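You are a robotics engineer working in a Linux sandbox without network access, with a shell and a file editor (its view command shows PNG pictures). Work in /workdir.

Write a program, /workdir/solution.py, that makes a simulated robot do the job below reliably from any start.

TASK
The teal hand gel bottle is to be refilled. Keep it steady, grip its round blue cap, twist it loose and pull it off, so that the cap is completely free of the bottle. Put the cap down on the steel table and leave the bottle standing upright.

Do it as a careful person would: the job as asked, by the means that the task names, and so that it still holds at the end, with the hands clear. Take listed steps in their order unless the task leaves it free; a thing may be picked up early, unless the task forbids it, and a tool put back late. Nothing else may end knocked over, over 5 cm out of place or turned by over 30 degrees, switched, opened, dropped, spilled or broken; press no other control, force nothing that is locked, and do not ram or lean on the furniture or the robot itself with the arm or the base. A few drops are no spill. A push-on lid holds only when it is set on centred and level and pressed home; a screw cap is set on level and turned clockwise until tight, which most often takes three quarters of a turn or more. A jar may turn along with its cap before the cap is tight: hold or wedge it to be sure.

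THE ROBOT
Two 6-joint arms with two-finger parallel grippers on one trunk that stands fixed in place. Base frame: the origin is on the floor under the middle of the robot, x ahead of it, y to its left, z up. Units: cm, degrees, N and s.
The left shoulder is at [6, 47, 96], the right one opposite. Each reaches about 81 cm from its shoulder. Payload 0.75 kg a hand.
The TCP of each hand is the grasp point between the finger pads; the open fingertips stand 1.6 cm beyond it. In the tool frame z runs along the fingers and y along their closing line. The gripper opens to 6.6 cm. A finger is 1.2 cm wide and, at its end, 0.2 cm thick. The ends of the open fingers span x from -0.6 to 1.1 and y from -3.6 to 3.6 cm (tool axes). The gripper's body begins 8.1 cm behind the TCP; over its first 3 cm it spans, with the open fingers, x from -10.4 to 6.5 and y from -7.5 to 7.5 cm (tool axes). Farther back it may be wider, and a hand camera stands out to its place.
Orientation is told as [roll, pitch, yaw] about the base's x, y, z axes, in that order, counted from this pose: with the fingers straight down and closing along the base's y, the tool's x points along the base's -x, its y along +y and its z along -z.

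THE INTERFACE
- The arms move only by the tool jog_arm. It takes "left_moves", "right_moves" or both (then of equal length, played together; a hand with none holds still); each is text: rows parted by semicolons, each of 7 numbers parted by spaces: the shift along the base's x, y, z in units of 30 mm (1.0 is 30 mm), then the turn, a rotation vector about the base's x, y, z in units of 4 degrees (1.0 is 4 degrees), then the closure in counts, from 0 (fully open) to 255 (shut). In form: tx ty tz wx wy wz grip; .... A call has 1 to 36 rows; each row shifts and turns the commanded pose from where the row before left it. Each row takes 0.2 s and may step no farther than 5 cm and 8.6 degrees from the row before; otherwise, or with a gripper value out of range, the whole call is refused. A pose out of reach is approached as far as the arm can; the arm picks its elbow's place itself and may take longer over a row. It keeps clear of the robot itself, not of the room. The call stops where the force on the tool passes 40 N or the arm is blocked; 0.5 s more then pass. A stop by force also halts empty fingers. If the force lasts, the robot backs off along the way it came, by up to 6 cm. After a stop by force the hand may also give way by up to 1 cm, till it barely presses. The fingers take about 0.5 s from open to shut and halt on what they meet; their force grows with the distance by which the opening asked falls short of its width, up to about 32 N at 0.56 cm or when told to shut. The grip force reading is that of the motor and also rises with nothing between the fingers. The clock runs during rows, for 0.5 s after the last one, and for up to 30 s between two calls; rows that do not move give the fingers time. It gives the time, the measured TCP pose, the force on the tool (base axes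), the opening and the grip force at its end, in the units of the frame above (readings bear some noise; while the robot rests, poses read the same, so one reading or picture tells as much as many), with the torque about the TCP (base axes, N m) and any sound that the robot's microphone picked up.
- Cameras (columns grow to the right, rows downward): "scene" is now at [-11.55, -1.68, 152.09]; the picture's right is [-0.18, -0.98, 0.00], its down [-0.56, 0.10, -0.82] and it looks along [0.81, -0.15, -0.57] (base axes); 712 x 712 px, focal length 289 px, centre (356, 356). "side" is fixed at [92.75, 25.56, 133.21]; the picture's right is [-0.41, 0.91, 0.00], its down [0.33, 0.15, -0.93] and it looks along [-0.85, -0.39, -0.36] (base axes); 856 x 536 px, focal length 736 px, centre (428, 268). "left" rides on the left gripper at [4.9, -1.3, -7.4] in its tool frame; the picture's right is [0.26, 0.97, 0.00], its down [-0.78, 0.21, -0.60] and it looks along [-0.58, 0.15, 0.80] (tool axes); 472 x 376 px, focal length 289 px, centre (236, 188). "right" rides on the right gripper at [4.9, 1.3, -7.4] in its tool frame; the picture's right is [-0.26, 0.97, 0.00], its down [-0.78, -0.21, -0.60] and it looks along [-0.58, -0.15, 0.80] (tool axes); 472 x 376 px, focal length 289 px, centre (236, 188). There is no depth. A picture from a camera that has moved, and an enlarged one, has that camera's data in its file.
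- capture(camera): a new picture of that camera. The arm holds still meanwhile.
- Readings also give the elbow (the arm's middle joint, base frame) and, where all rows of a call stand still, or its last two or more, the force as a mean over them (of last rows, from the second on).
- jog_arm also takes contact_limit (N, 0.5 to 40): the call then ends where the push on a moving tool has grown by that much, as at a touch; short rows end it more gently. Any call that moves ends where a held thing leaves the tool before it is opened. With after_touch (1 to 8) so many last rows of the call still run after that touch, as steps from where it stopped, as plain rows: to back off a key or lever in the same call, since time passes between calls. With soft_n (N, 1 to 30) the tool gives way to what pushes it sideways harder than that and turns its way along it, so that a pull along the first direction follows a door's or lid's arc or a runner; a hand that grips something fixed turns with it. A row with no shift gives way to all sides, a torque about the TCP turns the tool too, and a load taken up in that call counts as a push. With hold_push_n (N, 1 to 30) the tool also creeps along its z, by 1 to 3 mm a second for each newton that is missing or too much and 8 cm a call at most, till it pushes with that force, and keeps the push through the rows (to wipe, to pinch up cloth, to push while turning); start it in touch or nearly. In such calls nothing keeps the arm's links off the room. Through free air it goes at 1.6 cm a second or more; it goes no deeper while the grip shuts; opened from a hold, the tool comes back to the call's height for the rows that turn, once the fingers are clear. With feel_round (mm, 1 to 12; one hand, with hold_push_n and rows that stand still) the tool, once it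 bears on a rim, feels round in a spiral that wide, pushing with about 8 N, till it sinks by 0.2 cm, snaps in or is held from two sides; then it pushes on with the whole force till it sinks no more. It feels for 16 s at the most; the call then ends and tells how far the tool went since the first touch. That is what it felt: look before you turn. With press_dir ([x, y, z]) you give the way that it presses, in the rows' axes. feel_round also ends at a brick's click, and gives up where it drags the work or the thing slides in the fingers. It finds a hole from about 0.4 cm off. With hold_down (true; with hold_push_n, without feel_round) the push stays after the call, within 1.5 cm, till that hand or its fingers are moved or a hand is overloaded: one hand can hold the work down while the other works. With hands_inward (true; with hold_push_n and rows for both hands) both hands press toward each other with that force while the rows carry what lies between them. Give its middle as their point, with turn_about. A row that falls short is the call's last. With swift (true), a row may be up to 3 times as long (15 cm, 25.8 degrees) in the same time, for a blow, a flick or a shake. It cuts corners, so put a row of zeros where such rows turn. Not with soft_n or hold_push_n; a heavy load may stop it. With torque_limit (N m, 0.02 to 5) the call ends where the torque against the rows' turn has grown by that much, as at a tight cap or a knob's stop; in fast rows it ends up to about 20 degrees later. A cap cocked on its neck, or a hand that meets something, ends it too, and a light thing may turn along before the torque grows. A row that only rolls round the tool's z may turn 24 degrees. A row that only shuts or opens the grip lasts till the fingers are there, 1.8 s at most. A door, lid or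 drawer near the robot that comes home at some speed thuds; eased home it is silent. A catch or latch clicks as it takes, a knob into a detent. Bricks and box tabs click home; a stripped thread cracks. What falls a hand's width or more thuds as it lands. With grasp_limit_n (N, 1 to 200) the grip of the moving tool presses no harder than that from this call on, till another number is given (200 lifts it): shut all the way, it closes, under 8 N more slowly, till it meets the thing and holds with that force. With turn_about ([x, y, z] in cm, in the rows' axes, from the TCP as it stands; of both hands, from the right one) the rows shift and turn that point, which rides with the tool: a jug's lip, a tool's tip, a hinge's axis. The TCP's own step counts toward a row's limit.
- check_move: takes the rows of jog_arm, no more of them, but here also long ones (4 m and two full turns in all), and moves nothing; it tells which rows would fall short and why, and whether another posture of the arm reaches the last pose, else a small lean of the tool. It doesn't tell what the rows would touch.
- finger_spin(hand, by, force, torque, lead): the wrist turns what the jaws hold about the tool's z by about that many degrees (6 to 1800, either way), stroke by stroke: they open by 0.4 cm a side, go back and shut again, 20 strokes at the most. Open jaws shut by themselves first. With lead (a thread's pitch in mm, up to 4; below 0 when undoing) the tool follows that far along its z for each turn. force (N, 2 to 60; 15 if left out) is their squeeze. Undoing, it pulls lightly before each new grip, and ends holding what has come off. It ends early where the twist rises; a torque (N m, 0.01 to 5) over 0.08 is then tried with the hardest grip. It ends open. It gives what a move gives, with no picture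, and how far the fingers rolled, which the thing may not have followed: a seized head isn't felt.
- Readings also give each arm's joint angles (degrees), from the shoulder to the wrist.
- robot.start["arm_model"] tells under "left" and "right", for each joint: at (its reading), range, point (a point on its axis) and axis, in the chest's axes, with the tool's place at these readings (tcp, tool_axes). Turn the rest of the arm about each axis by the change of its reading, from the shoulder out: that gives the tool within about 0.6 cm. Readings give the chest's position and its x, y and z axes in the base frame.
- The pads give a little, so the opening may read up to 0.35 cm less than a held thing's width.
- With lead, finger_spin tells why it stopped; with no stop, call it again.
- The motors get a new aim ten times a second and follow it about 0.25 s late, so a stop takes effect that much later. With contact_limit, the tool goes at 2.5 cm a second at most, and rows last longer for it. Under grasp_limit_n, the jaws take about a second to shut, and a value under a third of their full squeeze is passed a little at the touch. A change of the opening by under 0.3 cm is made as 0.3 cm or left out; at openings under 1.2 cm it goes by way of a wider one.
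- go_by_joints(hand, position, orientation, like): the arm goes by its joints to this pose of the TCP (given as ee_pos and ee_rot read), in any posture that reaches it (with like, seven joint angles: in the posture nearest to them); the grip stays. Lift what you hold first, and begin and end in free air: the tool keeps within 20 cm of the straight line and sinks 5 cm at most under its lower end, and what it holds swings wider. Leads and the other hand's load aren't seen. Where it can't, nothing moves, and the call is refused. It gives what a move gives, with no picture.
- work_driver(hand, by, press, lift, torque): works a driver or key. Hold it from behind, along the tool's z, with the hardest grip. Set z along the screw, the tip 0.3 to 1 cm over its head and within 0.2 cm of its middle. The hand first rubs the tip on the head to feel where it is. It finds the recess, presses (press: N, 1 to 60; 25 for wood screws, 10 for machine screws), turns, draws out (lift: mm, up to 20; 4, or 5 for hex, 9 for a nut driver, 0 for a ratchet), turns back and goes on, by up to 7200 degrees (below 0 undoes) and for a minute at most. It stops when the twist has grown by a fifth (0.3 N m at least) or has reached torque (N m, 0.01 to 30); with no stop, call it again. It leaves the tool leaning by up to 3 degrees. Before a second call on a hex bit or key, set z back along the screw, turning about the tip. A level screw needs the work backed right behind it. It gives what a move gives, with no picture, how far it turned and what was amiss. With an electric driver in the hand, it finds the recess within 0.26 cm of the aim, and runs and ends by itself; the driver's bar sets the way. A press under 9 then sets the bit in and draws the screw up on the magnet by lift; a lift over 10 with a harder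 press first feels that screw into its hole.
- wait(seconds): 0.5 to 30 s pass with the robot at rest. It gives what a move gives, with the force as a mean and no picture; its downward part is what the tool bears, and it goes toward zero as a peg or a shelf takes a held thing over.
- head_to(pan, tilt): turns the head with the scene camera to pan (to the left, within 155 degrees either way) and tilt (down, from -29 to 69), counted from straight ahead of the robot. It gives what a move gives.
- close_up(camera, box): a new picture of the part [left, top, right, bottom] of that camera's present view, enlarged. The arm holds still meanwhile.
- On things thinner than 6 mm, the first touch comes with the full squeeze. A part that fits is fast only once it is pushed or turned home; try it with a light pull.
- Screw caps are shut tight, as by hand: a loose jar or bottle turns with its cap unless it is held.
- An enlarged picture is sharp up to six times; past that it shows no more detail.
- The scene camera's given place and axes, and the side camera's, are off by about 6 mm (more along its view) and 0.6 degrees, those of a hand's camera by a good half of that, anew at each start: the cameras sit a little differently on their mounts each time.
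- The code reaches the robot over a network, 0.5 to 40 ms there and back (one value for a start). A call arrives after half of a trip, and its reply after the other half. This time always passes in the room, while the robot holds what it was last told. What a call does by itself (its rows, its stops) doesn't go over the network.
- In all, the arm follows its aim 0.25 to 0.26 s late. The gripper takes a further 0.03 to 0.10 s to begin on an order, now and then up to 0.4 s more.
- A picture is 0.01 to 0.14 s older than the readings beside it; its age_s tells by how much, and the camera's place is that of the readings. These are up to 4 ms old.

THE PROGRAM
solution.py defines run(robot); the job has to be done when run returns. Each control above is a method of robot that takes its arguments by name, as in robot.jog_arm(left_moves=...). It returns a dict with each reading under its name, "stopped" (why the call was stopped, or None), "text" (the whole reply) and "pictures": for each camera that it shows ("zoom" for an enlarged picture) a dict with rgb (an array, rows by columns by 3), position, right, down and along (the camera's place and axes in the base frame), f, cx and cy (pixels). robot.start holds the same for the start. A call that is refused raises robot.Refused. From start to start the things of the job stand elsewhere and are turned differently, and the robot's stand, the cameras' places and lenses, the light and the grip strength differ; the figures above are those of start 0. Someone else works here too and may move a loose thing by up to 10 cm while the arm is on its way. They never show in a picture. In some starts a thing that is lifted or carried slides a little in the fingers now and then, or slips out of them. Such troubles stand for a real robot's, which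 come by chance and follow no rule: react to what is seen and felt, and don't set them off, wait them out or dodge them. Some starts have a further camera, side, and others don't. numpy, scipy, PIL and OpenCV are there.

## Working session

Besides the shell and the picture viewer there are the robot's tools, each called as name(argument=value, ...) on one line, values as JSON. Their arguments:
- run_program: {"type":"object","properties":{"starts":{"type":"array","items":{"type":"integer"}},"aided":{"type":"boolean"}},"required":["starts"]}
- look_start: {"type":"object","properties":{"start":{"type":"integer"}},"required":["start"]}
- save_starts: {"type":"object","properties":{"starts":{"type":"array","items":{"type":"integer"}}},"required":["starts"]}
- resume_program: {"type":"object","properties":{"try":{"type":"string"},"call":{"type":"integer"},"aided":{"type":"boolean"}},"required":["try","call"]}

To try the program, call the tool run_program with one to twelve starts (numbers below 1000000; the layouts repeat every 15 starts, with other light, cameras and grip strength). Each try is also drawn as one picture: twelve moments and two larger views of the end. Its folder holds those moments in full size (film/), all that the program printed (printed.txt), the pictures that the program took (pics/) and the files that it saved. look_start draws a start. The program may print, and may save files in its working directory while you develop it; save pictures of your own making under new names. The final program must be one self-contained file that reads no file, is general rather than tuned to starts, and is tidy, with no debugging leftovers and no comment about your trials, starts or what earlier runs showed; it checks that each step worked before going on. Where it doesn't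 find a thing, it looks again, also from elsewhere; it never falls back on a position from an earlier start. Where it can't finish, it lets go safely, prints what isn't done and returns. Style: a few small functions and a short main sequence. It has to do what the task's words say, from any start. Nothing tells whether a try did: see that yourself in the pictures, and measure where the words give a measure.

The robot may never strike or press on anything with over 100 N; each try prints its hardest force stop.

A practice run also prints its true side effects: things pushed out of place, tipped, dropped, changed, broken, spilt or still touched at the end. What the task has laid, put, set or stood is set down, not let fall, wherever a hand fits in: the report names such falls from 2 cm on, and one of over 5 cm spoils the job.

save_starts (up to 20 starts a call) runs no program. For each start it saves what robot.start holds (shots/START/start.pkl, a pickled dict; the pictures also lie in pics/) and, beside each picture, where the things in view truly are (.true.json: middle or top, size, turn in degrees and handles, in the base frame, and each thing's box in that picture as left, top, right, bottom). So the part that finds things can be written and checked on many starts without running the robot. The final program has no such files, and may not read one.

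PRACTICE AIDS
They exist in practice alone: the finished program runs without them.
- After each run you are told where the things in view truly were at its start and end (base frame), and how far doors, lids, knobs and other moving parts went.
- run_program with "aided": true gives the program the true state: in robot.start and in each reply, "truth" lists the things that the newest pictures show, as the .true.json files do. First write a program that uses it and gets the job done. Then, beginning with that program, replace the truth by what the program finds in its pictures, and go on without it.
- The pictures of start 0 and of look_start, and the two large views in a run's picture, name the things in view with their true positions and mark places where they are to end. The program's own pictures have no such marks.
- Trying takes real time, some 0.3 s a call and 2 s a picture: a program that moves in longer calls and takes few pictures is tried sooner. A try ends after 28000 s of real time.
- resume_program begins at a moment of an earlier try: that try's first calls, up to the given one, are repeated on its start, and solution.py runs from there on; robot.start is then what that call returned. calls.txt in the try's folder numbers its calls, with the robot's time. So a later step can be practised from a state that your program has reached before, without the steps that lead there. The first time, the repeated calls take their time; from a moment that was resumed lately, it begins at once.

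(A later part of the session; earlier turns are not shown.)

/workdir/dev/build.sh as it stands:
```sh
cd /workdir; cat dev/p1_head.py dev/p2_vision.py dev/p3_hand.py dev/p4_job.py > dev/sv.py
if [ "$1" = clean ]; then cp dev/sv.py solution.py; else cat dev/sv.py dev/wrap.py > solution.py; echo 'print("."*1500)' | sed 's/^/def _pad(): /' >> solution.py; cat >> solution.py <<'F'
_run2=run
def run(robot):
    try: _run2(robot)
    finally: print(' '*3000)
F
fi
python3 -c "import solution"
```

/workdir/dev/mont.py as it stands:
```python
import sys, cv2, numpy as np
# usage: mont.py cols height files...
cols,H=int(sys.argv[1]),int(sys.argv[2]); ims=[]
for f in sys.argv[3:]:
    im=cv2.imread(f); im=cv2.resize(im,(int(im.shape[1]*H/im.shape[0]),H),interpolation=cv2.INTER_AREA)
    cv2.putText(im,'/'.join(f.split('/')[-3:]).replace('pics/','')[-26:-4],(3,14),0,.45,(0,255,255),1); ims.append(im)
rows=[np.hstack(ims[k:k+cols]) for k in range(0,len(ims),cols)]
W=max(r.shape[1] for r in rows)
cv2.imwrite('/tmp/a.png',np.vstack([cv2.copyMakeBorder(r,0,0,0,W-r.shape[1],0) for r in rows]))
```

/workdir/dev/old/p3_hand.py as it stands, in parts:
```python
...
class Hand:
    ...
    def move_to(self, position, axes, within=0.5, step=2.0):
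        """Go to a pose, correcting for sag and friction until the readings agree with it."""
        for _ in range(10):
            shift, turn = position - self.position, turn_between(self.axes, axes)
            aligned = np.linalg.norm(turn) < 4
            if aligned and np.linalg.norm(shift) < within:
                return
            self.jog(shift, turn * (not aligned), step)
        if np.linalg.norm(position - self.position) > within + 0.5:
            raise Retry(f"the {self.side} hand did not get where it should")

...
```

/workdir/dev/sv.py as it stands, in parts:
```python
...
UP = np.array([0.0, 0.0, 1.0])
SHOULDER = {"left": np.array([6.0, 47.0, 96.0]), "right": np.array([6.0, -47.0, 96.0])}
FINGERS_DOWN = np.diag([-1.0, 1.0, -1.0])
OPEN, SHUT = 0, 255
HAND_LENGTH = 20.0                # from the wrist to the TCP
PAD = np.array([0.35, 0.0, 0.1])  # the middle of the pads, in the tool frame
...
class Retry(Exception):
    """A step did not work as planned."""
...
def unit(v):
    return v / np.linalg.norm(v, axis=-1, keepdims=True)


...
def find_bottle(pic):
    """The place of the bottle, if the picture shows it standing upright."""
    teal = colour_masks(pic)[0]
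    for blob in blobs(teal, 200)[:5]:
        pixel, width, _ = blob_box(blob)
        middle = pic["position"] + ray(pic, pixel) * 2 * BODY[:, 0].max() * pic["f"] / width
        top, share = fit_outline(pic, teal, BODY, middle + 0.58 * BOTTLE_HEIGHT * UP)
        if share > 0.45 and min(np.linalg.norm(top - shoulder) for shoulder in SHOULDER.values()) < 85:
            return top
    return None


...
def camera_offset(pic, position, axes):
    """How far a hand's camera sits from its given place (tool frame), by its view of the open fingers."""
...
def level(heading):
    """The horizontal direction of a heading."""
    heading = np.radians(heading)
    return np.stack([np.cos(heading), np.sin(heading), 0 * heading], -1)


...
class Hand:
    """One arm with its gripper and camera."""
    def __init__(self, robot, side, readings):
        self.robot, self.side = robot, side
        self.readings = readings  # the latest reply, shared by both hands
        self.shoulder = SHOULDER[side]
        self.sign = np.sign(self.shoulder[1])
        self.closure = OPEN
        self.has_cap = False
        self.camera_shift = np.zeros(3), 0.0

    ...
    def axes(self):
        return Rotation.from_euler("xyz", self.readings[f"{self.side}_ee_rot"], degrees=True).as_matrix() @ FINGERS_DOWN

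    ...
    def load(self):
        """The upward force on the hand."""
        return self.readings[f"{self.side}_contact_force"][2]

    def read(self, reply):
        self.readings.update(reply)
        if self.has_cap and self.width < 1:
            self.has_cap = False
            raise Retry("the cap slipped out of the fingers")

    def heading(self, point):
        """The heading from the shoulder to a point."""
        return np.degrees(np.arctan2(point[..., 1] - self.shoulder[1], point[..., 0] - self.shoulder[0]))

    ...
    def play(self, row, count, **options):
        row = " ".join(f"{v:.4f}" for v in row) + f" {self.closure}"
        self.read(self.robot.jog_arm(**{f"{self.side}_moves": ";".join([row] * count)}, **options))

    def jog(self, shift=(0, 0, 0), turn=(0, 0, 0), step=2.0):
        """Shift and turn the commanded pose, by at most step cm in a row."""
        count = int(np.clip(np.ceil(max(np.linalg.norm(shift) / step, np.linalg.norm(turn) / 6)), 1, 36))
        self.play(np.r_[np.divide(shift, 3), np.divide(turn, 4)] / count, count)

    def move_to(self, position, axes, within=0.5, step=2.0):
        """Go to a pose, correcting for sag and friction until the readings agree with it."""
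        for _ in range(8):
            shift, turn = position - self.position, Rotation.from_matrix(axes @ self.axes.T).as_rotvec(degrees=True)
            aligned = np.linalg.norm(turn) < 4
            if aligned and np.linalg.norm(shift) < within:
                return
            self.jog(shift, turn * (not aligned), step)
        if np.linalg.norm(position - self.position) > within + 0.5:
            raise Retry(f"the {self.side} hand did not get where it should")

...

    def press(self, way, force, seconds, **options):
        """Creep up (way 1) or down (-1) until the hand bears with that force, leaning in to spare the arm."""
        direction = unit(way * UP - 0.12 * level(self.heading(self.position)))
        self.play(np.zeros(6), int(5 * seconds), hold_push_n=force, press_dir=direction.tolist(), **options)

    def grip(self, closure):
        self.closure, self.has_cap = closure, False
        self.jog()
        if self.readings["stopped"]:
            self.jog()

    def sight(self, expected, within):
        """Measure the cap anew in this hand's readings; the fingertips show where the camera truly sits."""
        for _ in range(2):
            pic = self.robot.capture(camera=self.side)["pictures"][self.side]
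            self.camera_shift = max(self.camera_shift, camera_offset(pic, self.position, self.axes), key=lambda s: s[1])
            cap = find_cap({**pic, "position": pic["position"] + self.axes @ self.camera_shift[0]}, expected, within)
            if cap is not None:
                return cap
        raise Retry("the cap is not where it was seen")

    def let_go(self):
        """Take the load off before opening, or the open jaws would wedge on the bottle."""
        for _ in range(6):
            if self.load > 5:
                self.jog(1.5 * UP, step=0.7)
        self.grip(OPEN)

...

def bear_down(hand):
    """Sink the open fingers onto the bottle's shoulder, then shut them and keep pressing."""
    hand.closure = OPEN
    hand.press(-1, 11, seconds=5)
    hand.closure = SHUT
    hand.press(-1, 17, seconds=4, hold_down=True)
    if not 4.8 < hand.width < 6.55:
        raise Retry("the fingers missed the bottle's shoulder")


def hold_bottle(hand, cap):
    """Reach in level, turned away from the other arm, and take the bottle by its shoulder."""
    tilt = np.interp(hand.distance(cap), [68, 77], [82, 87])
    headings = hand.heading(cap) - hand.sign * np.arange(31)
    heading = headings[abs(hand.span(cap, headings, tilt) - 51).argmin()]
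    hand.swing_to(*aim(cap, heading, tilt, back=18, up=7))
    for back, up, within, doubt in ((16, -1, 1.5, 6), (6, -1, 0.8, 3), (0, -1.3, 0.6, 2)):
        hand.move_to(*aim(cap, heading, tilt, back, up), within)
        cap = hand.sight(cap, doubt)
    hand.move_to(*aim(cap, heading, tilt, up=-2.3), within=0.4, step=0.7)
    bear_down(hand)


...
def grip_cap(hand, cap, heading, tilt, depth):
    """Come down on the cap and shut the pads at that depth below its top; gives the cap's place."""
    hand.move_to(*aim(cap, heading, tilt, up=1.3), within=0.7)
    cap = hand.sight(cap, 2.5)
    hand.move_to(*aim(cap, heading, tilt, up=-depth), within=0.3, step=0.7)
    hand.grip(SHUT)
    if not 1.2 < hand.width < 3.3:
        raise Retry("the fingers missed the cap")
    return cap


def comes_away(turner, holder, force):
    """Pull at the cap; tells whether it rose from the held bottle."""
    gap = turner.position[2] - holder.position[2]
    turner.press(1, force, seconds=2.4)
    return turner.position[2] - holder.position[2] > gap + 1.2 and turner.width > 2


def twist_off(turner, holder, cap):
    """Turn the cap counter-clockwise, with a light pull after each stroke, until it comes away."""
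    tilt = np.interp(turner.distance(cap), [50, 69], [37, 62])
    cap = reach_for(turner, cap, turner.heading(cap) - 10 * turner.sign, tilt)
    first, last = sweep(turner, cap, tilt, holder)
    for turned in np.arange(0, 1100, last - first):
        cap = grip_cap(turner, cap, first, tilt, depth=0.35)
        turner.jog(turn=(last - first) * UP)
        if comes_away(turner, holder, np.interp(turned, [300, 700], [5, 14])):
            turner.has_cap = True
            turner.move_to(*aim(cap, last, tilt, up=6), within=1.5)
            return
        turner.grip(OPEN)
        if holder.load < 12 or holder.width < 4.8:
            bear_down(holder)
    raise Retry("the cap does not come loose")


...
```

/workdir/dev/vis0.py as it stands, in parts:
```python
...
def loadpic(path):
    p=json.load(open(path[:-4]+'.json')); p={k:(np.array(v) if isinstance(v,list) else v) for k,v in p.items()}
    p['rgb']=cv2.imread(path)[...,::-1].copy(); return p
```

View /tmp/a.png

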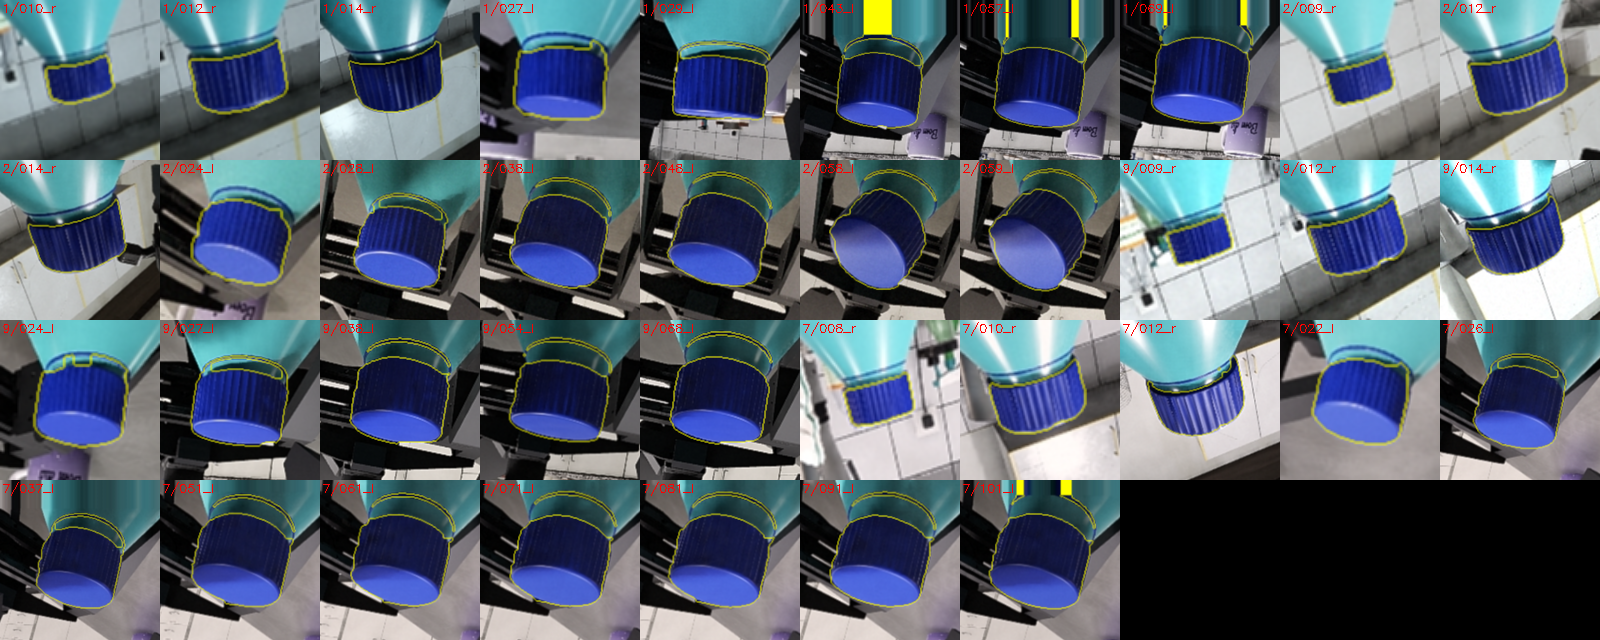

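```bash
cd /workdir && cat runs/016_start1/pics/029_left.json; echo; cat > dev/t10.py <<'F'
import sys,glob,json,time; sys.path.insert(0,'dev')
import sv; from sv import *; from vis0 import loadpic
np.set_printoptions(precision=2,suppress=True)
def tool(pic,side):
    s=1 if side=='left' else -1
    R=np.array([[.26*s,.97,0],[-.78,.21*s,-.6],[-.58,.15*s,.8]])
    C=np.array([pic['right'],pic['down'],pic['along']])
    U,_,V=np.linalg.svd(C.T@R); axes=U@V
    return pic['position']-axes@np.array([4.9,-1.3*s,-7.4]),axes
if __name__=='__main__':
  for d in sys.argv[1:]:
    print(d)
    for side in ('left','right'):
      out=[]
      for f in sorted(glob.glob(f'runs/{d}/pics/*_{side}.png'))[:9]:
        pic=loadpic(f); o,s=camera_offset(pic,*tool(pic,side)); out.append(f"{o} {s:.2f}")
      print('  ',side,' | '.join(out))
F
python3 dev/t10.py 016_start1 016_start2 016_start9 016_start7 016_start14 016_start5
```

```text
{"position": [46.17, 8.55, 102.73], "right": [0.9419, 0.2621, -0.2101], "down": [0.2032, 0.0533, 0.9777], "along": [0.2675, -0.9635, -0.0031], "f": 289.4, "cx": 236.0, "cy": 188.0, "age_s": 0.038}
016_start1
   left [ 0.08 -0.02  0.22] 0.87 | [ 0.16 -0.12  0.02] 0.55 | [-0.18  0.24  0.74] 0.56 | [-0.2   0.26  0.74] 0.50 | [-0.18  0.24  0.72] 0.47 | [-0.18  0.24  0.72] 0.51
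   right [ 0.22 -0.14 -0.36] 0.84 | [ 0.24 -0.14 -0.42] 0.67 | [ 0.22 -0.16 -0.36] 0.72 | [ 0.22 -0.16 -0.36] 0.71
016_start2
   left [-0.1   0.1  -0.12] 0.76 | [ 0.2 -0.2 -0.8] 0.49 | [-0.1  0.1 -0.1] 0.53 | [-0.1   0.1  -0.06] 0.44 | [-0.46 -0.1   1.22] 0.42 | [-0.5  -0.08  1.36] 0.43 | [-0.5  -0.08  1.34] 0.43
   right [ 0.02 -0.28 -0.16] 0.80 | [ 0.02 -0.28 -0.18] 0.60 | [ 0.2  -0.06 -0.72] 0.53 | [ 0.14 -0.12 -0.54] 0.55
016_start9
   left [ 0.24 -0.38 -0.52] 0.80 | [ 0.   -0.12 -0.02] 0.50 | [ 0.22 -0.36 -0.48] 0.56 | [-0.02 -0.12 -0.02] 0.55 | [ 0.22 -0.36 -0.5 ] 0.64 | [ 0.26 -0.38 -0.58] 0.54
   right [ 0.16  0.44 -0.48] 0.85 | [ 0.16  0.42 -0.48] 0.73 | [ 0.16  0.42 -0.44] 0.76 | [ 0.16  0.42 -0.46] 0.76
016_start7
   left [ 0.   -0.16  0.06] 0.73 | [ 0.02 -0.16  0.06] 0.68 | [-0.24  0.12  0.64] 0.47 | [ 0.08 -0.24 -0.14] 0.49 | [ 0.08 -0.24 -0.14] 0.51 | [ 0.22 -0.38 -0.36] 0.48 | [-0.24  0.12  0.64] 0.48 | [-0.24  0.12  0.62] 0.47 | [-0.24  0.12  0.6 ] 0.47
   right [ 0.04 -0.14  0.26] 0.72 | [ 0.04 -0.16  0.26] 0.84 | [ 0.04 -0.16  0.26] 0.81 | [ 0.04 -0.16  0.28] 0.76
016_start14
   left [-0.12  0.    0.12] 0.81 | [-0.12  0.    0.08] 0.58 | [-0.38  0.28  0.68] 0.48 | [-0.36  0.28  0.66] 0.49 | [-0.1   0.    0.06] 0.57 | [-0.12  0.02  0.12] 0.52 | [-0.08 -0.02  0.02] 0.56
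   right [-0.12 -0.18  0.  ] 0.81 | [-0.12 -0.18  0.  ] 0.75 | [-0.12 -0.18  0.02] 0.75 | [-0.12 -0.18  0.02] 0.73
016_start5
   left [ 0.04 -0.06  0.14] 0.88 | [-0.22  0.2   0.68] 0.50 | [-0.22  0.2   0.64] 0.53 | [-0.18  0.2   0.66] 0.50 | [ 0.06 -0.1   0.08] 0.65 | [ 0.08 -0.12  0.02] 0.63 | [ 0.12 -0.16 -0.08] 0.52
   right [0.02 0.3  0.08] 0.83 | [0.02 0.3  0.08] 0.79 | [0.02 0.3  0.08] 0.81 | [0.02 0.3  0.08] 0.80
```

```bash
cd /workdir && python3 dev/mont.py 3 376 runs/016_start1/pics/027_left.png runs/016_start1/pics/029_left.png runs/016_start1/pics/057_left.png runs/016_start2/pics/024_left.png runs/016_start2/pics/028_left.png runs/016_start9/pics/054_left.png
```

```text
(no output)
```

View /tmp/a.png

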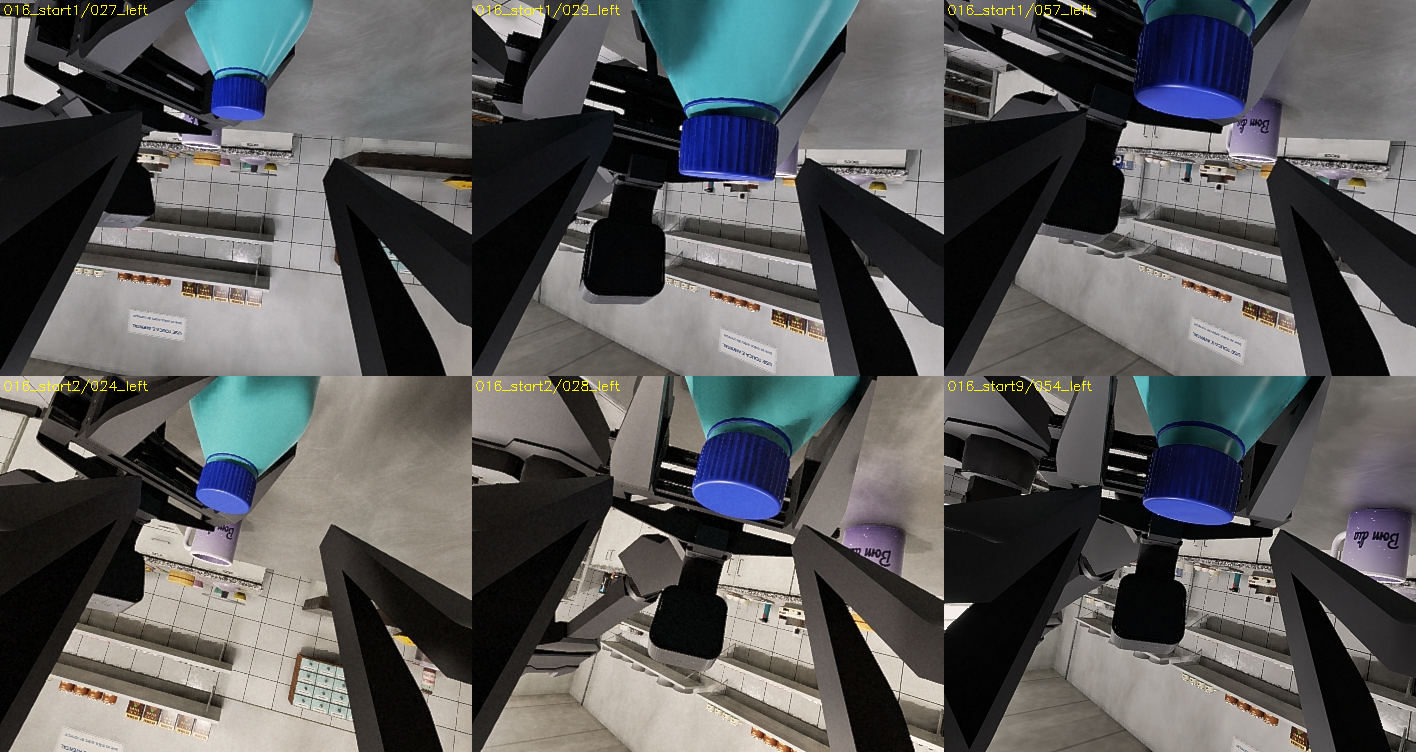

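```bash
cd /workdir && python3 - <<'F'
s=open('dev/p1_head.py').read()
s=s.replace("OPEN, SHUT = 0, 255\n","OPEN, SHUT = 6.6, 0.0\nSEAT, PINCH = 5.9, 5.3            # openings on the bottle's shoulder: any wider, and the jaws wedge on it\n")
open('dev/p1_head.py','w').write(s)

s=open('dev/p2_vision.py').read()
s=s.replace("if share > 0.45 and min(","if share > 0.6 and min(")
open('dev/p2_vision.py','w').write(s)

s=open('dev/p3_hand.py').read()
s=s.replace("self.closure","self.opening").replace("def grip(self, closure)","def grip(self, opening)").replace("self.has_cap = closure, False","self.has_cap = opening, False")
s=s.replace('''f" {self.opening}"''','''f" {round(255 * (1 - self.opening / OPEN))}"''')
s=s.replace("self.camera_shift = np.zeros(3), 0.0",'''self.camera_shift = camera_offset(readings["pictures"][side], self.position, self.axes)''')
s=s.replace('''        for _ in range(8):
            shift, turn''','''        for _ in range(10):
            shift, turn''')
s=s.replace('''            self.jog(shift, turn * (not aligned), step)''','''            if -4 < shift[2] < 0:
                shift[2] *= 0.75  # short descents overshoot
            self.jog(shift, turn * (not aligned), step)''')
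a=s.index('    def press'); b=s.index('    def grip')
s=s[:a]+'''    def bearing(self, way):
        """The direction up (way 1) or down (-1), leaning toward the shoulder as the soft arm bends."""
        return unit(way * UP - 0.08 * level(self.heading(self.position)))

    def press(self, way, force, seconds, **options):
        """Creep up or down until the hand bears with that force."""
        self.play(np.zeros(6), int(5 * seconds), hold_push_n=force, press_dir=self.bearing(way).tolist(), **options)

'''+s[b:]
s=s.replace("self.jog(1.5 * UP, step=0.7)","self.jog(-1.5 * self.bearing(-1), step=0.7)")
s=s.replace('''            pic = self.robot.capture(camera=self.side)["pictures"][self.side]
''','''            self.read(self.robot.capture(camera=self.side))
            pic = self.readings["pictures"][self.side]
''')
open('dev/p3_hand.py','w').write(s)

s=open('dev/p4_job.py').read()
a=s.index('def bear_down'); b=s.index('def hold_bottle')
s=s[:a]+'''def bear_down(hand):
    """Sink the half-shut fingers onto the bottle's shoulder, then pinch it and keep pressing."""
    hand.grip(SEAT)
    hand.press(-1, 14, seconds=5)
    hand.opening = PINCH
    hand.press(-1, 17, seconds=4, hold_down=True)
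    if hand.width < PINCH + 0.15 or hand.load < 12:
        raise Retry("the fingers missed the bottle's shoulder")


'''+s[b:]
s=s.replace("turner.press(1, force, seconds=2.4)","turner.press(1, force, seconds=4)")
s=s.replace("gap + 1.2 and","gap + 1 and")
s=s.replace("if holder.load < 12 or holder.width < 4.8:","if holder.load < 12:")
s=s.replace("depth=0.35)","depth=0.45)")
s=s.replace("within=0.3, step=0.7)\n    hand.grip(SHUT)","within=0.35, step=0.7)\n    hand.grip(SHUT)")
open('dev/p4_job.py','w').write(s)
F
bash dev/build.sh; cat > dev/t11.py <<'F'
import sys,pickle; sys.path.insert(0,'dev')
from sv import *
np.set_printoptions(precision=2,suppress=True)
for k in range(35):
    s=pickle.load(open(f'shots/{k}/start.pkl','rb'))
    print(k,*[f"{h.camera_shift[0]} {h.camera_shift[1]:.2f}" for h in (Hand(None,x,s) for x in SHOULDER)])
F
python3 dev/t11.py
```

```text
0 [ 0.02 -0.08  0.1 ] 0.82 [-0.02 -0.1   0.56] 0.77
1 [ 0.1  -0.02  0.14] 0.87 [ 0.3  -0.22 -0.36] 0.82
2 [-0.06  0.1  -0.2 ] 0.75 [ 0.02 -0.34 -0.18] 0.83
3 [-0.12  0.52  0.6 ] 0.78 [ 0.2  -0.32  0.38] 0.67
4 [ 0.3   0.44 -0.02] 0.82 [-0.44 -0.38  0.12] 0.86
5 [ 0.08 -0.06  0.06] 0.88 [0.08 0.26 0.08] 0.81
6 [ 0.56  0.22 -0.42] 0.78 [ 0.26  0.42 -0.56] 0.75
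7 [ 0.04 -0.16  0.  ] 0.69 [ 0.06 -0.18  0.24] 0.71
8 [-0.08 -0.04 -0.04] 0.82 [-0.1  -0.04  0.62] 0.82
9 [ 0.22 -0.4  -0.54] 0.83 [ 0.22  0.54 -0.5 ] 0.84
10 [-0.82 -0.12  1.1 ] 0.81 [-0.44 -0.04 -0.2 ] 0.79
11 [-0.22  0.1  -0.34] 0.87 [-0.26  0.12  0.46] 0.77
12 [ 0.64  0.08 -0.6 ] 0.76 [ 0.02  0.06 -0.04] 0.84
13 [-0.4   0.38  0.3 ] 0.83 [ 0.46  0.18 -0.82] 0.78
14 [-0.12  0.    0.02] 0.81 [ 0.   -0.18  0.  ] 0.76
15 [ 0.2   0.14 -0.22] 0.86 [ 0.04 -0.18 -0.46] 0.81
16 [ 0.    0.16 -0.24] 0.83 [ 0.38 -0.08 -0.62] 0.88
17 [-0.46  0.2   0.18] 0.68 [ 0.32 -0.02 -0.34] 0.80
18 [0.02 0.14 0.36] 0.86 [-0.08 -0.12 -0.34] 0.84
19 [ 0.14 -0.38 -0.16] 0.78 [ 0.04 -0.08  0.4 ] 0.79
20 [-0.14  0.22  0.04] 0.86 [ 0.16  0.2  -0.52] 0.78
21 [ 0.32  0.24 -0.16] 0.80 [ 0.32  0.4  -0.12] 0.84
22 [ 0.1  -0.1  -0.76] 0.69 [-0.6   0.02 -0.1 ] 0.65
23 [ 0.02  0.08 -0.08] 0.85 [-0.32 -0.04  0.36] 0.67
24 [ 0.2  0.  -0.4] 0.63 [ 0.44 -0.3  -0.02] 0.84
25 [-0.06  0.08  0.52] 0.88 [ 0.2  -0.08 -0.04] 0.72
26 [ 0.    0.2  -0.28] 0.71 [-0.22  0.32 -0.06] 0.84
27 [0.04 0.52 0.14] 0.82 [-0.66 -0.18  0.24] 0.83
28 [ 0.1  -0.26 -0.02] 0.87 [ 0.1  -0.32 -0.14] 0.86
29 [-0.48  0.14  0.1 ] 0.82 [-0.1   0.28 -0.02] 0.83
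30 [ 0.08 -0.16 -0.14] 0.83 [-0.3   0.02  0.64] 0.75
31 [0.24 0.36 0.18] 0.80 [-0.06  0.28  0.1 ] 0.83
32 [-0.06  0.04  0.4 ] 0.82 [-0.36 -0.4   0.52] 0.85
33 [-0.16  0.38  0.22] 0.83 [ 0.46  0.18 -0.1 ] 0.83
34 [0.1  0.08 0.18] 0.75 [ 0.04  0.2  -0.34] 0.84
```

run_program(starts=[1,2,3,6,7,8,9,12], aided=true)

```text
start 1: the program ran to its end; ended at 128 s after 81 calls; force stops 0; side effects: none; picture: runs/017_start1/film.png
truly, at the start (base frame, cm): hand gel bottle middle [48.5, -0.7, 95.8], turned 96.0 degrees; lid middle [48.5, -0.7, 101.1], turned 96.0 degrees; water bottle cap middle [47.4, 42.0, 90.7], turned -45.0 degrees
truly, at the end (base frame, cm): hand gel bottle middle [48.4, -0.7, 95.8], turned 96.0 degrees; water bottle cap middle [47.4, 42.0, 90.7], turned -45.0 degrees

start 2: the program ran to its end; ended at 116 s after 69 calls; force stops 0; side effects: none; picture: runs/017_start2/film.png
truly, at the start (base frame, cm): hand gel bottle middle [41.2, 5.5, 95.8], turned 165.0 degrees; lid middle [41.2, 5.5, 101.1], turned 165.0 degrees; water bottle cap middle [47.4, 42.0, 90.7], turned -45.0 degrees; purple mug middle [62.4, -25.4, 94.6], turned -107.0 degrees
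truly, at the end (base frame, cm): hand gel bottle middle [40.9, 5.4, 95.8], turned 166.0 degrees; water bottle cap middle [47.4, 42.0, 90.7], turned -45.0 degrees; lid middle [45.4, 15.6, 90.8], turned 68.0 degrees

start 3: the program ran to its end; ended at 117 s after 70 calls; force stops 0; side effects: none; picture: runs/017_start3/film.png
truly, at the start (base frame, cm): hand gel bottle middle [39.8, 9.0, 95.8], turned -107.0 degrees; lid middle [39.8, 9.0, 101.1], turned -107.0 degrees; water bottle cap middle [47.4, 42.0, 90.7], turned -45.0 degrees
truly, at the end (base frame, cm): hand gel bottle middle [39.6, 9.0, 95.8], turned -106.0 degrees; water bottle cap middle [47.4, 42.0, 90.7], turned -45.0 degrees; lid middle [47.6, 19.2, 90.8], turned 167.0 degrees

start 6: the program ran to its end; ended at 115 s after 74 calls; force stops 0; side effects: none; picture: runs/017_start6/film.png
truly, at the start (base frame, cm): hand gel bottle middle [40.8, 10.8, 95.8], turned 171.0 degrees; lid middle [40.8, 10.8, 101.1], turned 171.0 degrees; water bottle cap middle [47.4, 42.0, 90.7], turned -45.0 degrees; purple mug middle [58.6, -21.7, 94.6], turned -107.0 degrees
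truly, at the end (base frame, cm): hand gel bottle middle [40.2, 10.8, 95.8], turned 172.0 degrees; water bottle cap middle [47.4, 42.0, 90.7], turned -45.0 degrees; lid middle [50.3, 22.4, 90.8], turned 71.0 degrees

start 7: the program ran to its end; ended at 139 s after 87 calls; force stops 0; side effects: none; picture: runs/017_start7/film.png
truly, at the start (base frame, cm): hand gel bottle middle [46.1, 11.5, 95.8], turned 48.0 degrees; lid middle [46.1, 11.5, 101.1], turned 47.0 degrees; water bottle cap middle [47.4, 42.0, 90.7], turned -45.0 degrees
truly, at the end (base frame, cm): hand gel bottle middle [45.4, 11.8, 95.8], turned 47.0 degrees; water bottle cap middle [47.4, 42.0, 90.7], turned -45.0 degrees; lid middle [49.7, 22.9, 90.8], turned -53.0 degrees

start 8: the program ran to its end; ended at 144 s after 88 calls; force stops 0; side effects: none; picture: runs/017_start8/film.png
truly, at the start (base frame, cm): hand gel bottle middle [51.5, 0.9, 95.8], turned 110.0 degrees; lid middle [51.5, 0.9, 101.1], turned 110.0 degrees; water bottle cap middle [50.9, 38.5, 90.7], turned -45.0 degrees
truly, at the end (base frame, cm): hand gel bottle middle [51.0, 1.3, 95.8], turned 112.0 degrees; water bottle cap middle [50.9, 38.5, 90.7], turned -45.0 degrees

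start 9: the program ran to its end; ended at 115 s after 68 calls; force stops 0; side effects: none; picture: runs/017_start9/film.png
truly, at the start (base frame, cm): hand gel bottle middle [47.0, 4.4, 95.8], turned -143.0 degrees; lid middle [47.0, 4.4, 101.1], turned -143.0 degrees
truly, at the end (base frame, cm): hand gel bottle middle [46.3, 4.6, 95.8], turned -143.0 degrees; water bottle cap middle [43.8, 45.5, 90.7], turned -45.0 degrees

start 12: the program ran to its end; ended at 147 s after 96 calls; force stops 0; side effects: none; picture: runs/017_start12/film.png
truly, at the start (base frame, cm): hand gel bottle middle [55.2, -12.6, 95.8], turned -55.0 degrees; lid middle [55.2, -12.6, 101.1], turned -55.0 degrees
truly, at the end (base frame, cm): hand gel bottle middle [54.7, -13.0, 95.8], turned -59.0 degrees; water bottle cap middle [47.4, 42.0, 90.7], turned -45.0 degrees
```

```bash
cd /workdir && ls && wc -l dev/p*.py solution.py && cat dev/build.sh && cat dev/p1_head.py dev/p2_vision.py
```

```text
dev
pics
runs
shots
solution.py
start0
   44 dev/p1_head.py
  183 dev/p2_vision.py
  140 dev/p3_hand.py
  203 dev/p4_job.py
  620 solution.py
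 1190 total
cd /workdir; cat dev/p1_head.py dev/p2_vision.py dev/p3_hand.py dev/p4_job.py > dev/sv.py
if [ "$1" = clean ]; then cp dev/sv.py solution.py; else cat dev/sv.py dev/wrap.py > solution.py; echo 'print("."*1500)' | sed 's/^/def _pad(): /' >> solution.py; cat >> solution.py <<'F'
_run2=run
def run(robot):
    try: _run2(robot)
    finally: print(' '*3000)
F
fi
python3 -c "import solution"
"""Unscrew the blue cap of the teal gel bottle and put it down on the table.

The bottle is wider than the jaws, so the farther hand comes in level, pinches the bottle's conical
shoulder and bears down on it. The nearer hand takes the cap at a slant and swings round the
bottle's axis, stroke by stroke, until a light pull lifts the cap off. Each hand measures the cap
with its own camera, so the errors of its readings cancel. Units: cm, degrees and N.
"""
from collections import namedtuple

import cv2
import numpy as np
from scipy import ndimage
from scipy.optimize import least_squares
from scipy.spatial.transform import Rotation

UP = np.array([0.0, 0.0, 1.0])
SHOULDER = {"left": np.array([6.0, 47.0, 96.0]), "right": np.array([6.0, -47.0, 96.0])}
FINGERS_DOWN = np.diag([-1.0, 1.0, -1.0])
OPEN, SHUT = 6.6, 0.0
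SEAT, PINCH = 5.9, 5.3            # openings on the bottle's shoulder: any wider, and the jaws wedge on it
HAND_LENGTH = 20.0                # from the wrist to the TCP
PAD = np.array([0.35, 0.0, 0.1])  # the middle of the pads, in the tool frame
EASY_SPAN = 54.0                  # from shoulder to wrist; a straighter arm trips the force stop
HANDS_APART = 82.0                # the least angle between the two hands, seen from above
TABLE_TILT = 40.0                 # at this tilt the hand's camera stays off the table
ATTEMPTS = 8

# Outlines as (radius, height) rings. The bottle and the cap are both placed by the middle of the cap's top.
BODY = np.array([(3.4, -11.9), (3.55, -11.4), (3.55, -5.9), (3.39, -5.22), (1.4, -1.81)])
CAP = np.array([(1.5, -1.5), (1.5, -0.12), (1.46, 0.0)])
BOTTLE_HEIGHT, CAP_HEIGHT = 11.9, 1.6
# Outline of an open fingertip as its hand's camera sees it, in the tool frame.
FINGER_EDGE = np.array([(1.3, 4.76, -1.02), (0.92, 3.26, 1.48), (-0.2, 3.34, 1.6), (-0.65, 3.34, -0.9)])

CELL = 0.5
GRID = np.stack(np.meshgrid(np.arange(0, 90, CELL), np.arange(-70, 70, CELL), indexing="ij"), -1)

Scene = namedtuple("Scene", "bottle cap capped room")


class Retry(Exception):
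    """A step did not work as planned."""


# ---------------------------------------------------------------- seeing

def unit(v):
    return v / np.linalg.norm(v, axis=-1, keepdims=True)


def project(pic, points):
    d = points - pic["position"]
    flat = np.stack([d @ pic["right"], d @ pic["down"]], -1) / np.maximum(d @ pic["along"], 0.5)[..., None]
    return flat * pic["f"] + (pic["cx"], pic["cy"])


def ray(pic, pixel):
    """The line of sight through a pixel, scaled to a depth of 1."""
    u, v = (np.asarray(pixel) - (pic["cx"], pic["cy"])) / pic["f"]
    return pic["along"] + u * pic["right"] + v * pic["down"]


def sample(image, pixels):
    return cv2.remap(image.astype(np.float32), pixels.astype(np.float32), None, cv2.INTER_LINEAR,
                     borderMode=cv2.BORDER_REPLICATE)


def blur(image, sigma=1.0):
    return cv2.GaussianBlur(image.astype(np.float32), (0, 0), sigma)


def colour_masks(pic):
    """Masks of the teal of the bottle and the blue of the cap."""
    r, g, b = blur(pic["rgb"], 0.8).transpose(2, 0, 1)
    blue = (b - np.maximum(r, g) > 0.22 * b + 6) & (g - r < 0.4 * (b - r)) & (r - g < 0.12 * (b - g))
    teal = (np.minimum(g, b) - r > 0.21 * np.maximum(g, b) + 5) & ~blue
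    blue = cv2.morphologyEx(blue.astype(np.uint8), cv2.MORPH_CLOSE, np.ones((7, 7)))
    return ndimage.binary_opening(teal), ndimage.binary_opening(blue)


def blobs(mask, least):
    """The connected parts of a mask, largest first."""
    labels = ndimage.label(mask)[0]
    sizes = np.bincount(labels.ravel())
    return [labels == k for k in np.argsort(-sizes) if k and sizes[k] >= least]


def blob_box(blob):
    """The middle pixel of a blob, and its width and length."""
    pixel, size, _ = cv2.minAreaRect(np.argwhere(blob)[:, ::-1].astype(np.float32))
    return pixel, min(size) + 1, max(size) + 1


def silhouette(pic, profile, top):
    """Points on the visible outline of an upright round part (from its top), their pixels and normals."""
    angle = np.linspace(0, 2 * np.pi, 60, endpoint=False)
    rings = np.concatenate([np.c_[r * np.cos(angle), r * np.sin(angle), z + 0 * angle] for r, z in profile])
    hull = cv2.convexHull(project(pic, top + rings).astype(np.float32), returnPoints=False)[:, 0]
    hull = np.r_[hull, hull[0]]
    run = np.r_[0, np.linalg.norm(np.diff(rings[hull], axis=0), axis=1).cumsum()]
    points = np.stack([np.interp(np.arange(0, run[-1], 0.15), run, c) for c in rings[hull].T], 1)
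    pixels = project(pic, top + points)
    normals = unit(np.roll(pixels, -1, 0) - np.roll(pixels, 1, 0))[:, ::-1] * (1, -1)
    far_foot = (points[:, 2] < profile[0, 1] + 0.01) & (points[:, :2] @ (top - pic["position"])[:2] > 0)
    return points[~far_foot], pixels[~far_foot], normals[~far_foot]


def find_edges(image, mask, pixels, normals, reach):
    """Along each normal, the sharpest step out of the mask, and whether there is a clear one."""
    line = pixels[:, None] + np.arange(-reach - 6, reach + 6.1, 0.5)[:, None] * normals[:, None]
    colour, inside = sample(image, line), sample(mask, line)
    step = np.linalg.norm(colour[:, 14:-10] - colour[:, 10:-14], axis=2)
    step *= np.maximum(inside[:, :-24], inside[:, 6:-18]) * (1 - inside[:, 20:-4])
    rows, best = np.arange(len(line)), step.argmax(1)
    edges = line[rows, best + 12]
    in_view = ((edges > 3) & (edges < np.array(mask.shape[::-1]) - 4)).all(1)
    return edges, in_view & (step[rows, best] > 15)


def fit_outline(pic, mask, profile, top):
    """Refine the place of a round part by its edges; also gives the share of its outline that fits."""
    image = blur(pic["rgb"])
    scale = pic["f"] / np.linalg.norm(top - pic["position"])

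    def misses(top):
        return ((project(pic, top + points) - edges) * normals).sum(1)

    for reach in np.maximum(3, profile[0, 0] * scale * np.array([0.5, 0.35, 0.25, 0.15, 0.1, 0.05, 0.05])):
        points, pixels, normals = silhouette(pic, profile, top)
        edges, clear = find_edges(image, mask, pixels, normals, int(reach))
        if clear.sum() < 15:
            return top, 0.0
        top = least_squares(lambda x: misses(x)[clear], top, loss="cauchy", f_scale=reach / 4, max_nfev=10).x
    return top, np.mean(clear & (abs(misses(top)) < 1.0 + 0.03 * scale))


def find_bottle(pic):
    """The place of the bottle, if the picture shows it standing upright."""
    teal = colour_masks(pic)[0]
    for blob in blobs(teal, 200)[:5]:
        pixel, width, _ = blob_box(blob)
        middle = pic["position"] + ray(pic, pixel) * 2 * BODY[:, 0].max() * pic["f"] / width
        top, share = fit_outline(pic, teal, BODY, middle + 0.58 * BOTTLE_HEIGHT * UP)
        if share > 0.6 and min(np.linalg.norm(top - shoulder) for shoulder in SHOULDER.values()) < 85:
            return top
    return None


def find_cap(pic, expected, within):
    """The place of the cap in a close view, if it is near where it was expected."""
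    for blob in blobs(colour_masks(pic)[1], 150)[:4]:
        solid = ndimage.binary_opening(blob, iterations=int(np.sqrt(blob.sum()) / 12))  # without the neck's ring
        if solid.any():
            pixel, _, length = blob_box(solid)
            sight = ray(pic, pixel) * 2 * CAP[0, 0] * pic["f"] / length
            guesses = pic["position"] + np.outer((0.92, 1.0, 1.1), sight) + CAP_HEIGHT / 2 * UP
            top, share = max((fit_outline(pic, solid, CAP, guess) for guess in guesses), key=lambda fit: fit[1])
            if share > 0.45 and np.linalg.norm(top - expected) < within:
                return top
    return None


def find_loose_cap(pic, bottle):
    """The place of a cap that lies on the table near the bottle, or None."""
    for blob in blobs(colour_masks(pic)[1], 20):
        pixel, _, length = blob_box(blob)
        sight = ray(pic, pixel)
        depth = (bottle[2] - BOTTLE_HEIGHT + CAP_HEIGHT / 2 - pic["position"][2]) / sight[2]
        middle = pic["position"] + depth * sight
        on_neck = np.linalg.norm(pixel - project(pic, bottle - CAP_HEIGHT * UP)) < length
        if 2.2 < length * depth / pic["f"] < 4.4 and np.linalg.norm(middle - bottle) < 45 and not on_neck:
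            return middle + CAP_HEIGHT / 2 * UP
    return None


def camera_offset(pic, position, axes):
    """How far a hand's camera sits from its given place (tool frame), by its view of the open fingers."""
    t = np.linspace(0.08, 0.92, 10)[:, None]
    points, ahead = [], []
    for side in (-1, 1):
        corners = FINGER_EDGE * (1, side, 1)
        for a, b in zip(corners, corners[1:]):
            points.append(a + t * (b - a))
            ahead.append(points[-1] + 0.01 * side * (b - a))
    points, ahead = (position + np.concatenate(p) @ axes.T for p in (points, ahead))
    normals = unit(project(pic, ahead) - project(pic, points))[:, ::-1] * (-1, 1)
    light = blur(np.log(pic["rgb"].max(2) + 20.0))
    best = np.zeros(3)
    for step, gap in ((0.1, 3.0), (0.02, 1.0)):
        offsets = best + step * (np.indices((25, 25, 25)).reshape(3, -1).T - 12)
        pixels = project(pic, points - (offsets @ axes.T)[:, None])
        contrast = sample(light, pixels + gap * normals) - sample(light, pixels - gap * normals)
        score = np.tanh(2 * contrast).mean(1)
        best = offsets[score.argmax()]
    return best, score.max()


def sharp_edges(pic, ignore):
    """A mask of outlines in the picture; it leaves out the scratches and soft glare of steel."""
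    light = np.log(pic["rgb"].mean(2, dtype=np.float32) + 15)
    edges = np.zeros(light.shape, bool)
    for image, weak, strong in ((cv2.medianBlur(light, 5), 0.02, 0.06), (light, 0.06, 0.09)):
        sharp = np.hypot(*np.gradient(blur(image, 0.6) - blur(image, 4))) * ~ignore
        edges |= ndimage.binary_propagation(sharp > strong, np.ones((3, 3)), sharp > weak)
    edges[[0, -1]] = edges[:, [0, -1]] = True
    return edges


def free_table(pic, bottle):
    """For each point of GRID, how far the bare top that the bottle stands on goes on around it."""
    hidden = np.zeros(pic["rgb"].shape[:2], np.uint8)
    for profile in (BODY, CAP):
        cv2.fillConvexPoly(hidden, silhouette(pic, profile + (1.5, 0), bottle)[1].astype(np.int32), 1)
    hidden = cv2.dilate(hidden, np.ones((9, 9))) > 0
    pixels = project(pic, np.insert(GRID, 2, bottle[2] - BOTTLE_HEIGHT, axis=2))
    edges, hidden = sample(sharp_edges(pic, hidden), pixels) > 0.3, sample(hidden, pixels) > 0
    edges[[0, -1]] = edges[:, [0, -1]] = True
    labels = ndimage.label(ndimage.distance_transform_edt(~edges & ~hidden, CELL) > 2.5)[0]
    around = labels[np.linalg.norm(GRID - bottle[:2], axis=2) < 14]
    table = (labels > 0) & (labels == np.bincount(around, around > 0).argmax())
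    table = ndimage.distance_transform_edt(~table, CELL) <= 2.5
    footprint = np.linalg.norm(GRID - bottle[:2], axis=2) < BODY[:, 0].max()
    table = ndimage.distance_transform_edt(~(table | footprint), CELL) <= 8
    table = (ndimage.distance_transform_edt(table, CELL) > 8) & ~edges
    return ndimage.distance_transform_edt(table, CELL) * ~hidden
```

```bash
cd /workdir && cat dev/p3_hand.py
```

```text
# ---------------------------------------------------------------- moving

def level(heading):
    """The horizontal direction of a heading."""
    heading = np.radians(heading)
    return np.stack([np.cos(heading), np.sin(heading), 0 * heading], -1)


def aim(point, heading, tilt, back=0.0, up=0.0):
    """The pose with the pads at a point, or back and up from it; tilt raises the fingers from straight down."""
    axes = Rotation.from_euler("yz", [-tilt, heading], degrees=True).as_matrix() @ FINGERS_DOWN
    return point - back * level(heading) + up * UP - axes @ PAD, axes


class Hand:
    """One arm with its gripper and camera."""

    def __init__(self, robot, side, readings):
        self.robot, self.side = robot, side
        self.readings = readings  # the latest reply, shared by both hands
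        self.shoulder = SHOULDER[side]
        self.sign = np.sign(self.shoulder[1])
        self.opening = OPEN
        self.has_cap = False
        self.camera_shift = camera_offset(readings["pictures"][side], self.position, self.axes)

    @property
    def position(self):
        return np.array(self.readings[f"{self.side}_ee_pos"])

    @property
    def axes(self):
        return Rotation.from_euler("xyz", self.readings[f"{self.side}_ee_rot"], degrees=True).as_matrix() @ FINGERS_DOWN

    @property
    def width(self):
        return self.readings[f"{self.side}_gripper_width"]

    @property
    def load(self):
        """The upward force on the hand."""
        return self.readings[f"{self.side}_contact_force"][2]

    def read(self, reply):
        self.readings.update(reply)
        if self.has_cap and self.width < 1:
            self.has_cap = False
            raise Retry("the cap slipped out of the fingers")

    def heading(self, point):
        """The heading from the shoulder to a point."""
        return np.degrees(np.arctan2(point[..., 1] - self.shoulder[1], point[..., 0] - self.shoulder[0]))

    def facing(self):
        return np.degrees(np.arctan2(-self.axes[0, 1], self.axes[1, 1]))

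    def distance(self, point):
        return np.linalg.norm(point[..., :2] - self.shoulder[:2], axis=-1)

    def span(self, point, heading, tilt):
        """How far the wrist would be from the shoulder."""
        fingers = np.sin(np.radians(tilt)) * level(heading) - np.cos(np.radians(tilt)) * UP
        return np.linalg.norm(point - HAND_LENGTH * fingers - self.shoulder, axis=-1)

    def play(self, row, count, **options):
        row = " ".join(f"{v:.4f}" for v in row) + f" {round(255 * (1 - self.opening / OPEN))}"
        self.read(self.robot.jog_arm(**{f"{self.side}_moves": ";".join([row] * count)}, **options))

    def jog(self, shift=(0, 0, 0), turn=(0, 0, 0), step=2.0):
        """Shift and turn the commanded pose, by at most step cm in a row."""
        count = int(np.clip(np.ceil(max(np.linalg.norm(shift) / step, np.linalg.norm(turn) / 6)), 1, 36))
        self.play(np.r_[np.divide(shift, 3), np.divide(turn, 4)] / count, count)

    def move_to(self, position, axes, within=0.5, step=2.0):
        """Go to a pose, correcting for sag and friction until the readings agree with it."""
        for _ in range(10):
            shift, turn = position - self.position, Rotation.from_matrix(axes @ self.axes.T).as_rotvec(degrees=True)
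            aligned = np.linalg.norm(turn) < 4
            if aligned and np.linalg.norm(shift) < within:
                return
            if -4 < shift[2] < 0:
                shift[2] *= 0.75  # short descents overshoot
            self.jog(shift, turn * (not aligned), step)
        if np.linalg.norm(position - self.position) > within + 0.5:
            raise Retry(f"the {self.side} hand did not get where it should")

    def swing_to(self, position, axes):
        """A long move through free air, with the elbow up and the wrist untwisted."""
        angles = Rotation.from_matrix(axes @ FINGERS_DOWN).as_euler("xyz", degrees=True)
        like = [float(-self.sign * self.heading(position)), 10, 0, 90, 0, 40, 0]
        self.read(self.robot.go_by_joints(hand=self.side, position=position.tolist(),
                                          orientation=angles.tolist(), like=like))
        if np.linalg.norm(position - self.position) > 5:
            raise Retry(f"the {self.side} arm was stopped on its way")

    def bearing(self, way):
        """The direction up (way 1) or down (-1), leaning toward the shoulder as the soft arm bends."""
        return unit(way * UP - 0.08 * level(self.heading(self.position)))

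    def press(self, way, force, seconds, **options):
        """Creep up or down until the hand bears with that force."""
        self.play(np.zeros(6), int(5 * seconds), hold_push_n=force, press_dir=self.bearing(way).tolist(), **options)

    def grip(self, opening):
        self.opening, self.has_cap = opening, False
        self.jog()
        if self.readings["stopped"]:
            self.jog()

    def sight(self, expected, within):
        """Measure the cap anew in this hand's readings; the fingertips show where the camera truly sits."""
        for _ in range(2):
            self.read(self.robot.capture(camera=self.side))
            pic = self.readings["pictures"][self.side]
            self.camera_shift = max(self.camera_shift, camera_offset(pic, self.position, self.axes), key=lambda s: s[1])
            cap = find_cap({**pic, "position": pic["position"] + self.axes @ self.camera_shift[0]}, expected, within)
            if cap is not None:
                return cap
        raise Retry("the cap is not where it was seen")

    def let_go(self):
        """Take the load off before opening, or the open jaws would wedge on the bottle."""
        for _ in range(6):
            if self.load > 5:
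                self.jog(-1.5 * self.bearing(-1), step=0.7)
        self.grip(OPEN)

    def withdraw(self):
        """Let go of anything but a lifted cap, draw the hand clear of the table and park it."""
        if self.opening != OPEN and not self.has_cap:
            self.let_go()
        if self.position[2] < 108:
            self.move_to(self.position + 3 * UP, self.axes, within=1.2, step=0.7)
            self.jog(10 * unit(0.1 * UP - self.axes[:, 2]))
            self.jog(max(0, 112 - self.position[2]) * UP)
        parking = aim(self.shoulder, 0, 0, back=-21, up=20)
        if np.linalg.norm(parking[0] - self.position) > 3:
            self.swing_to(*parking)
```

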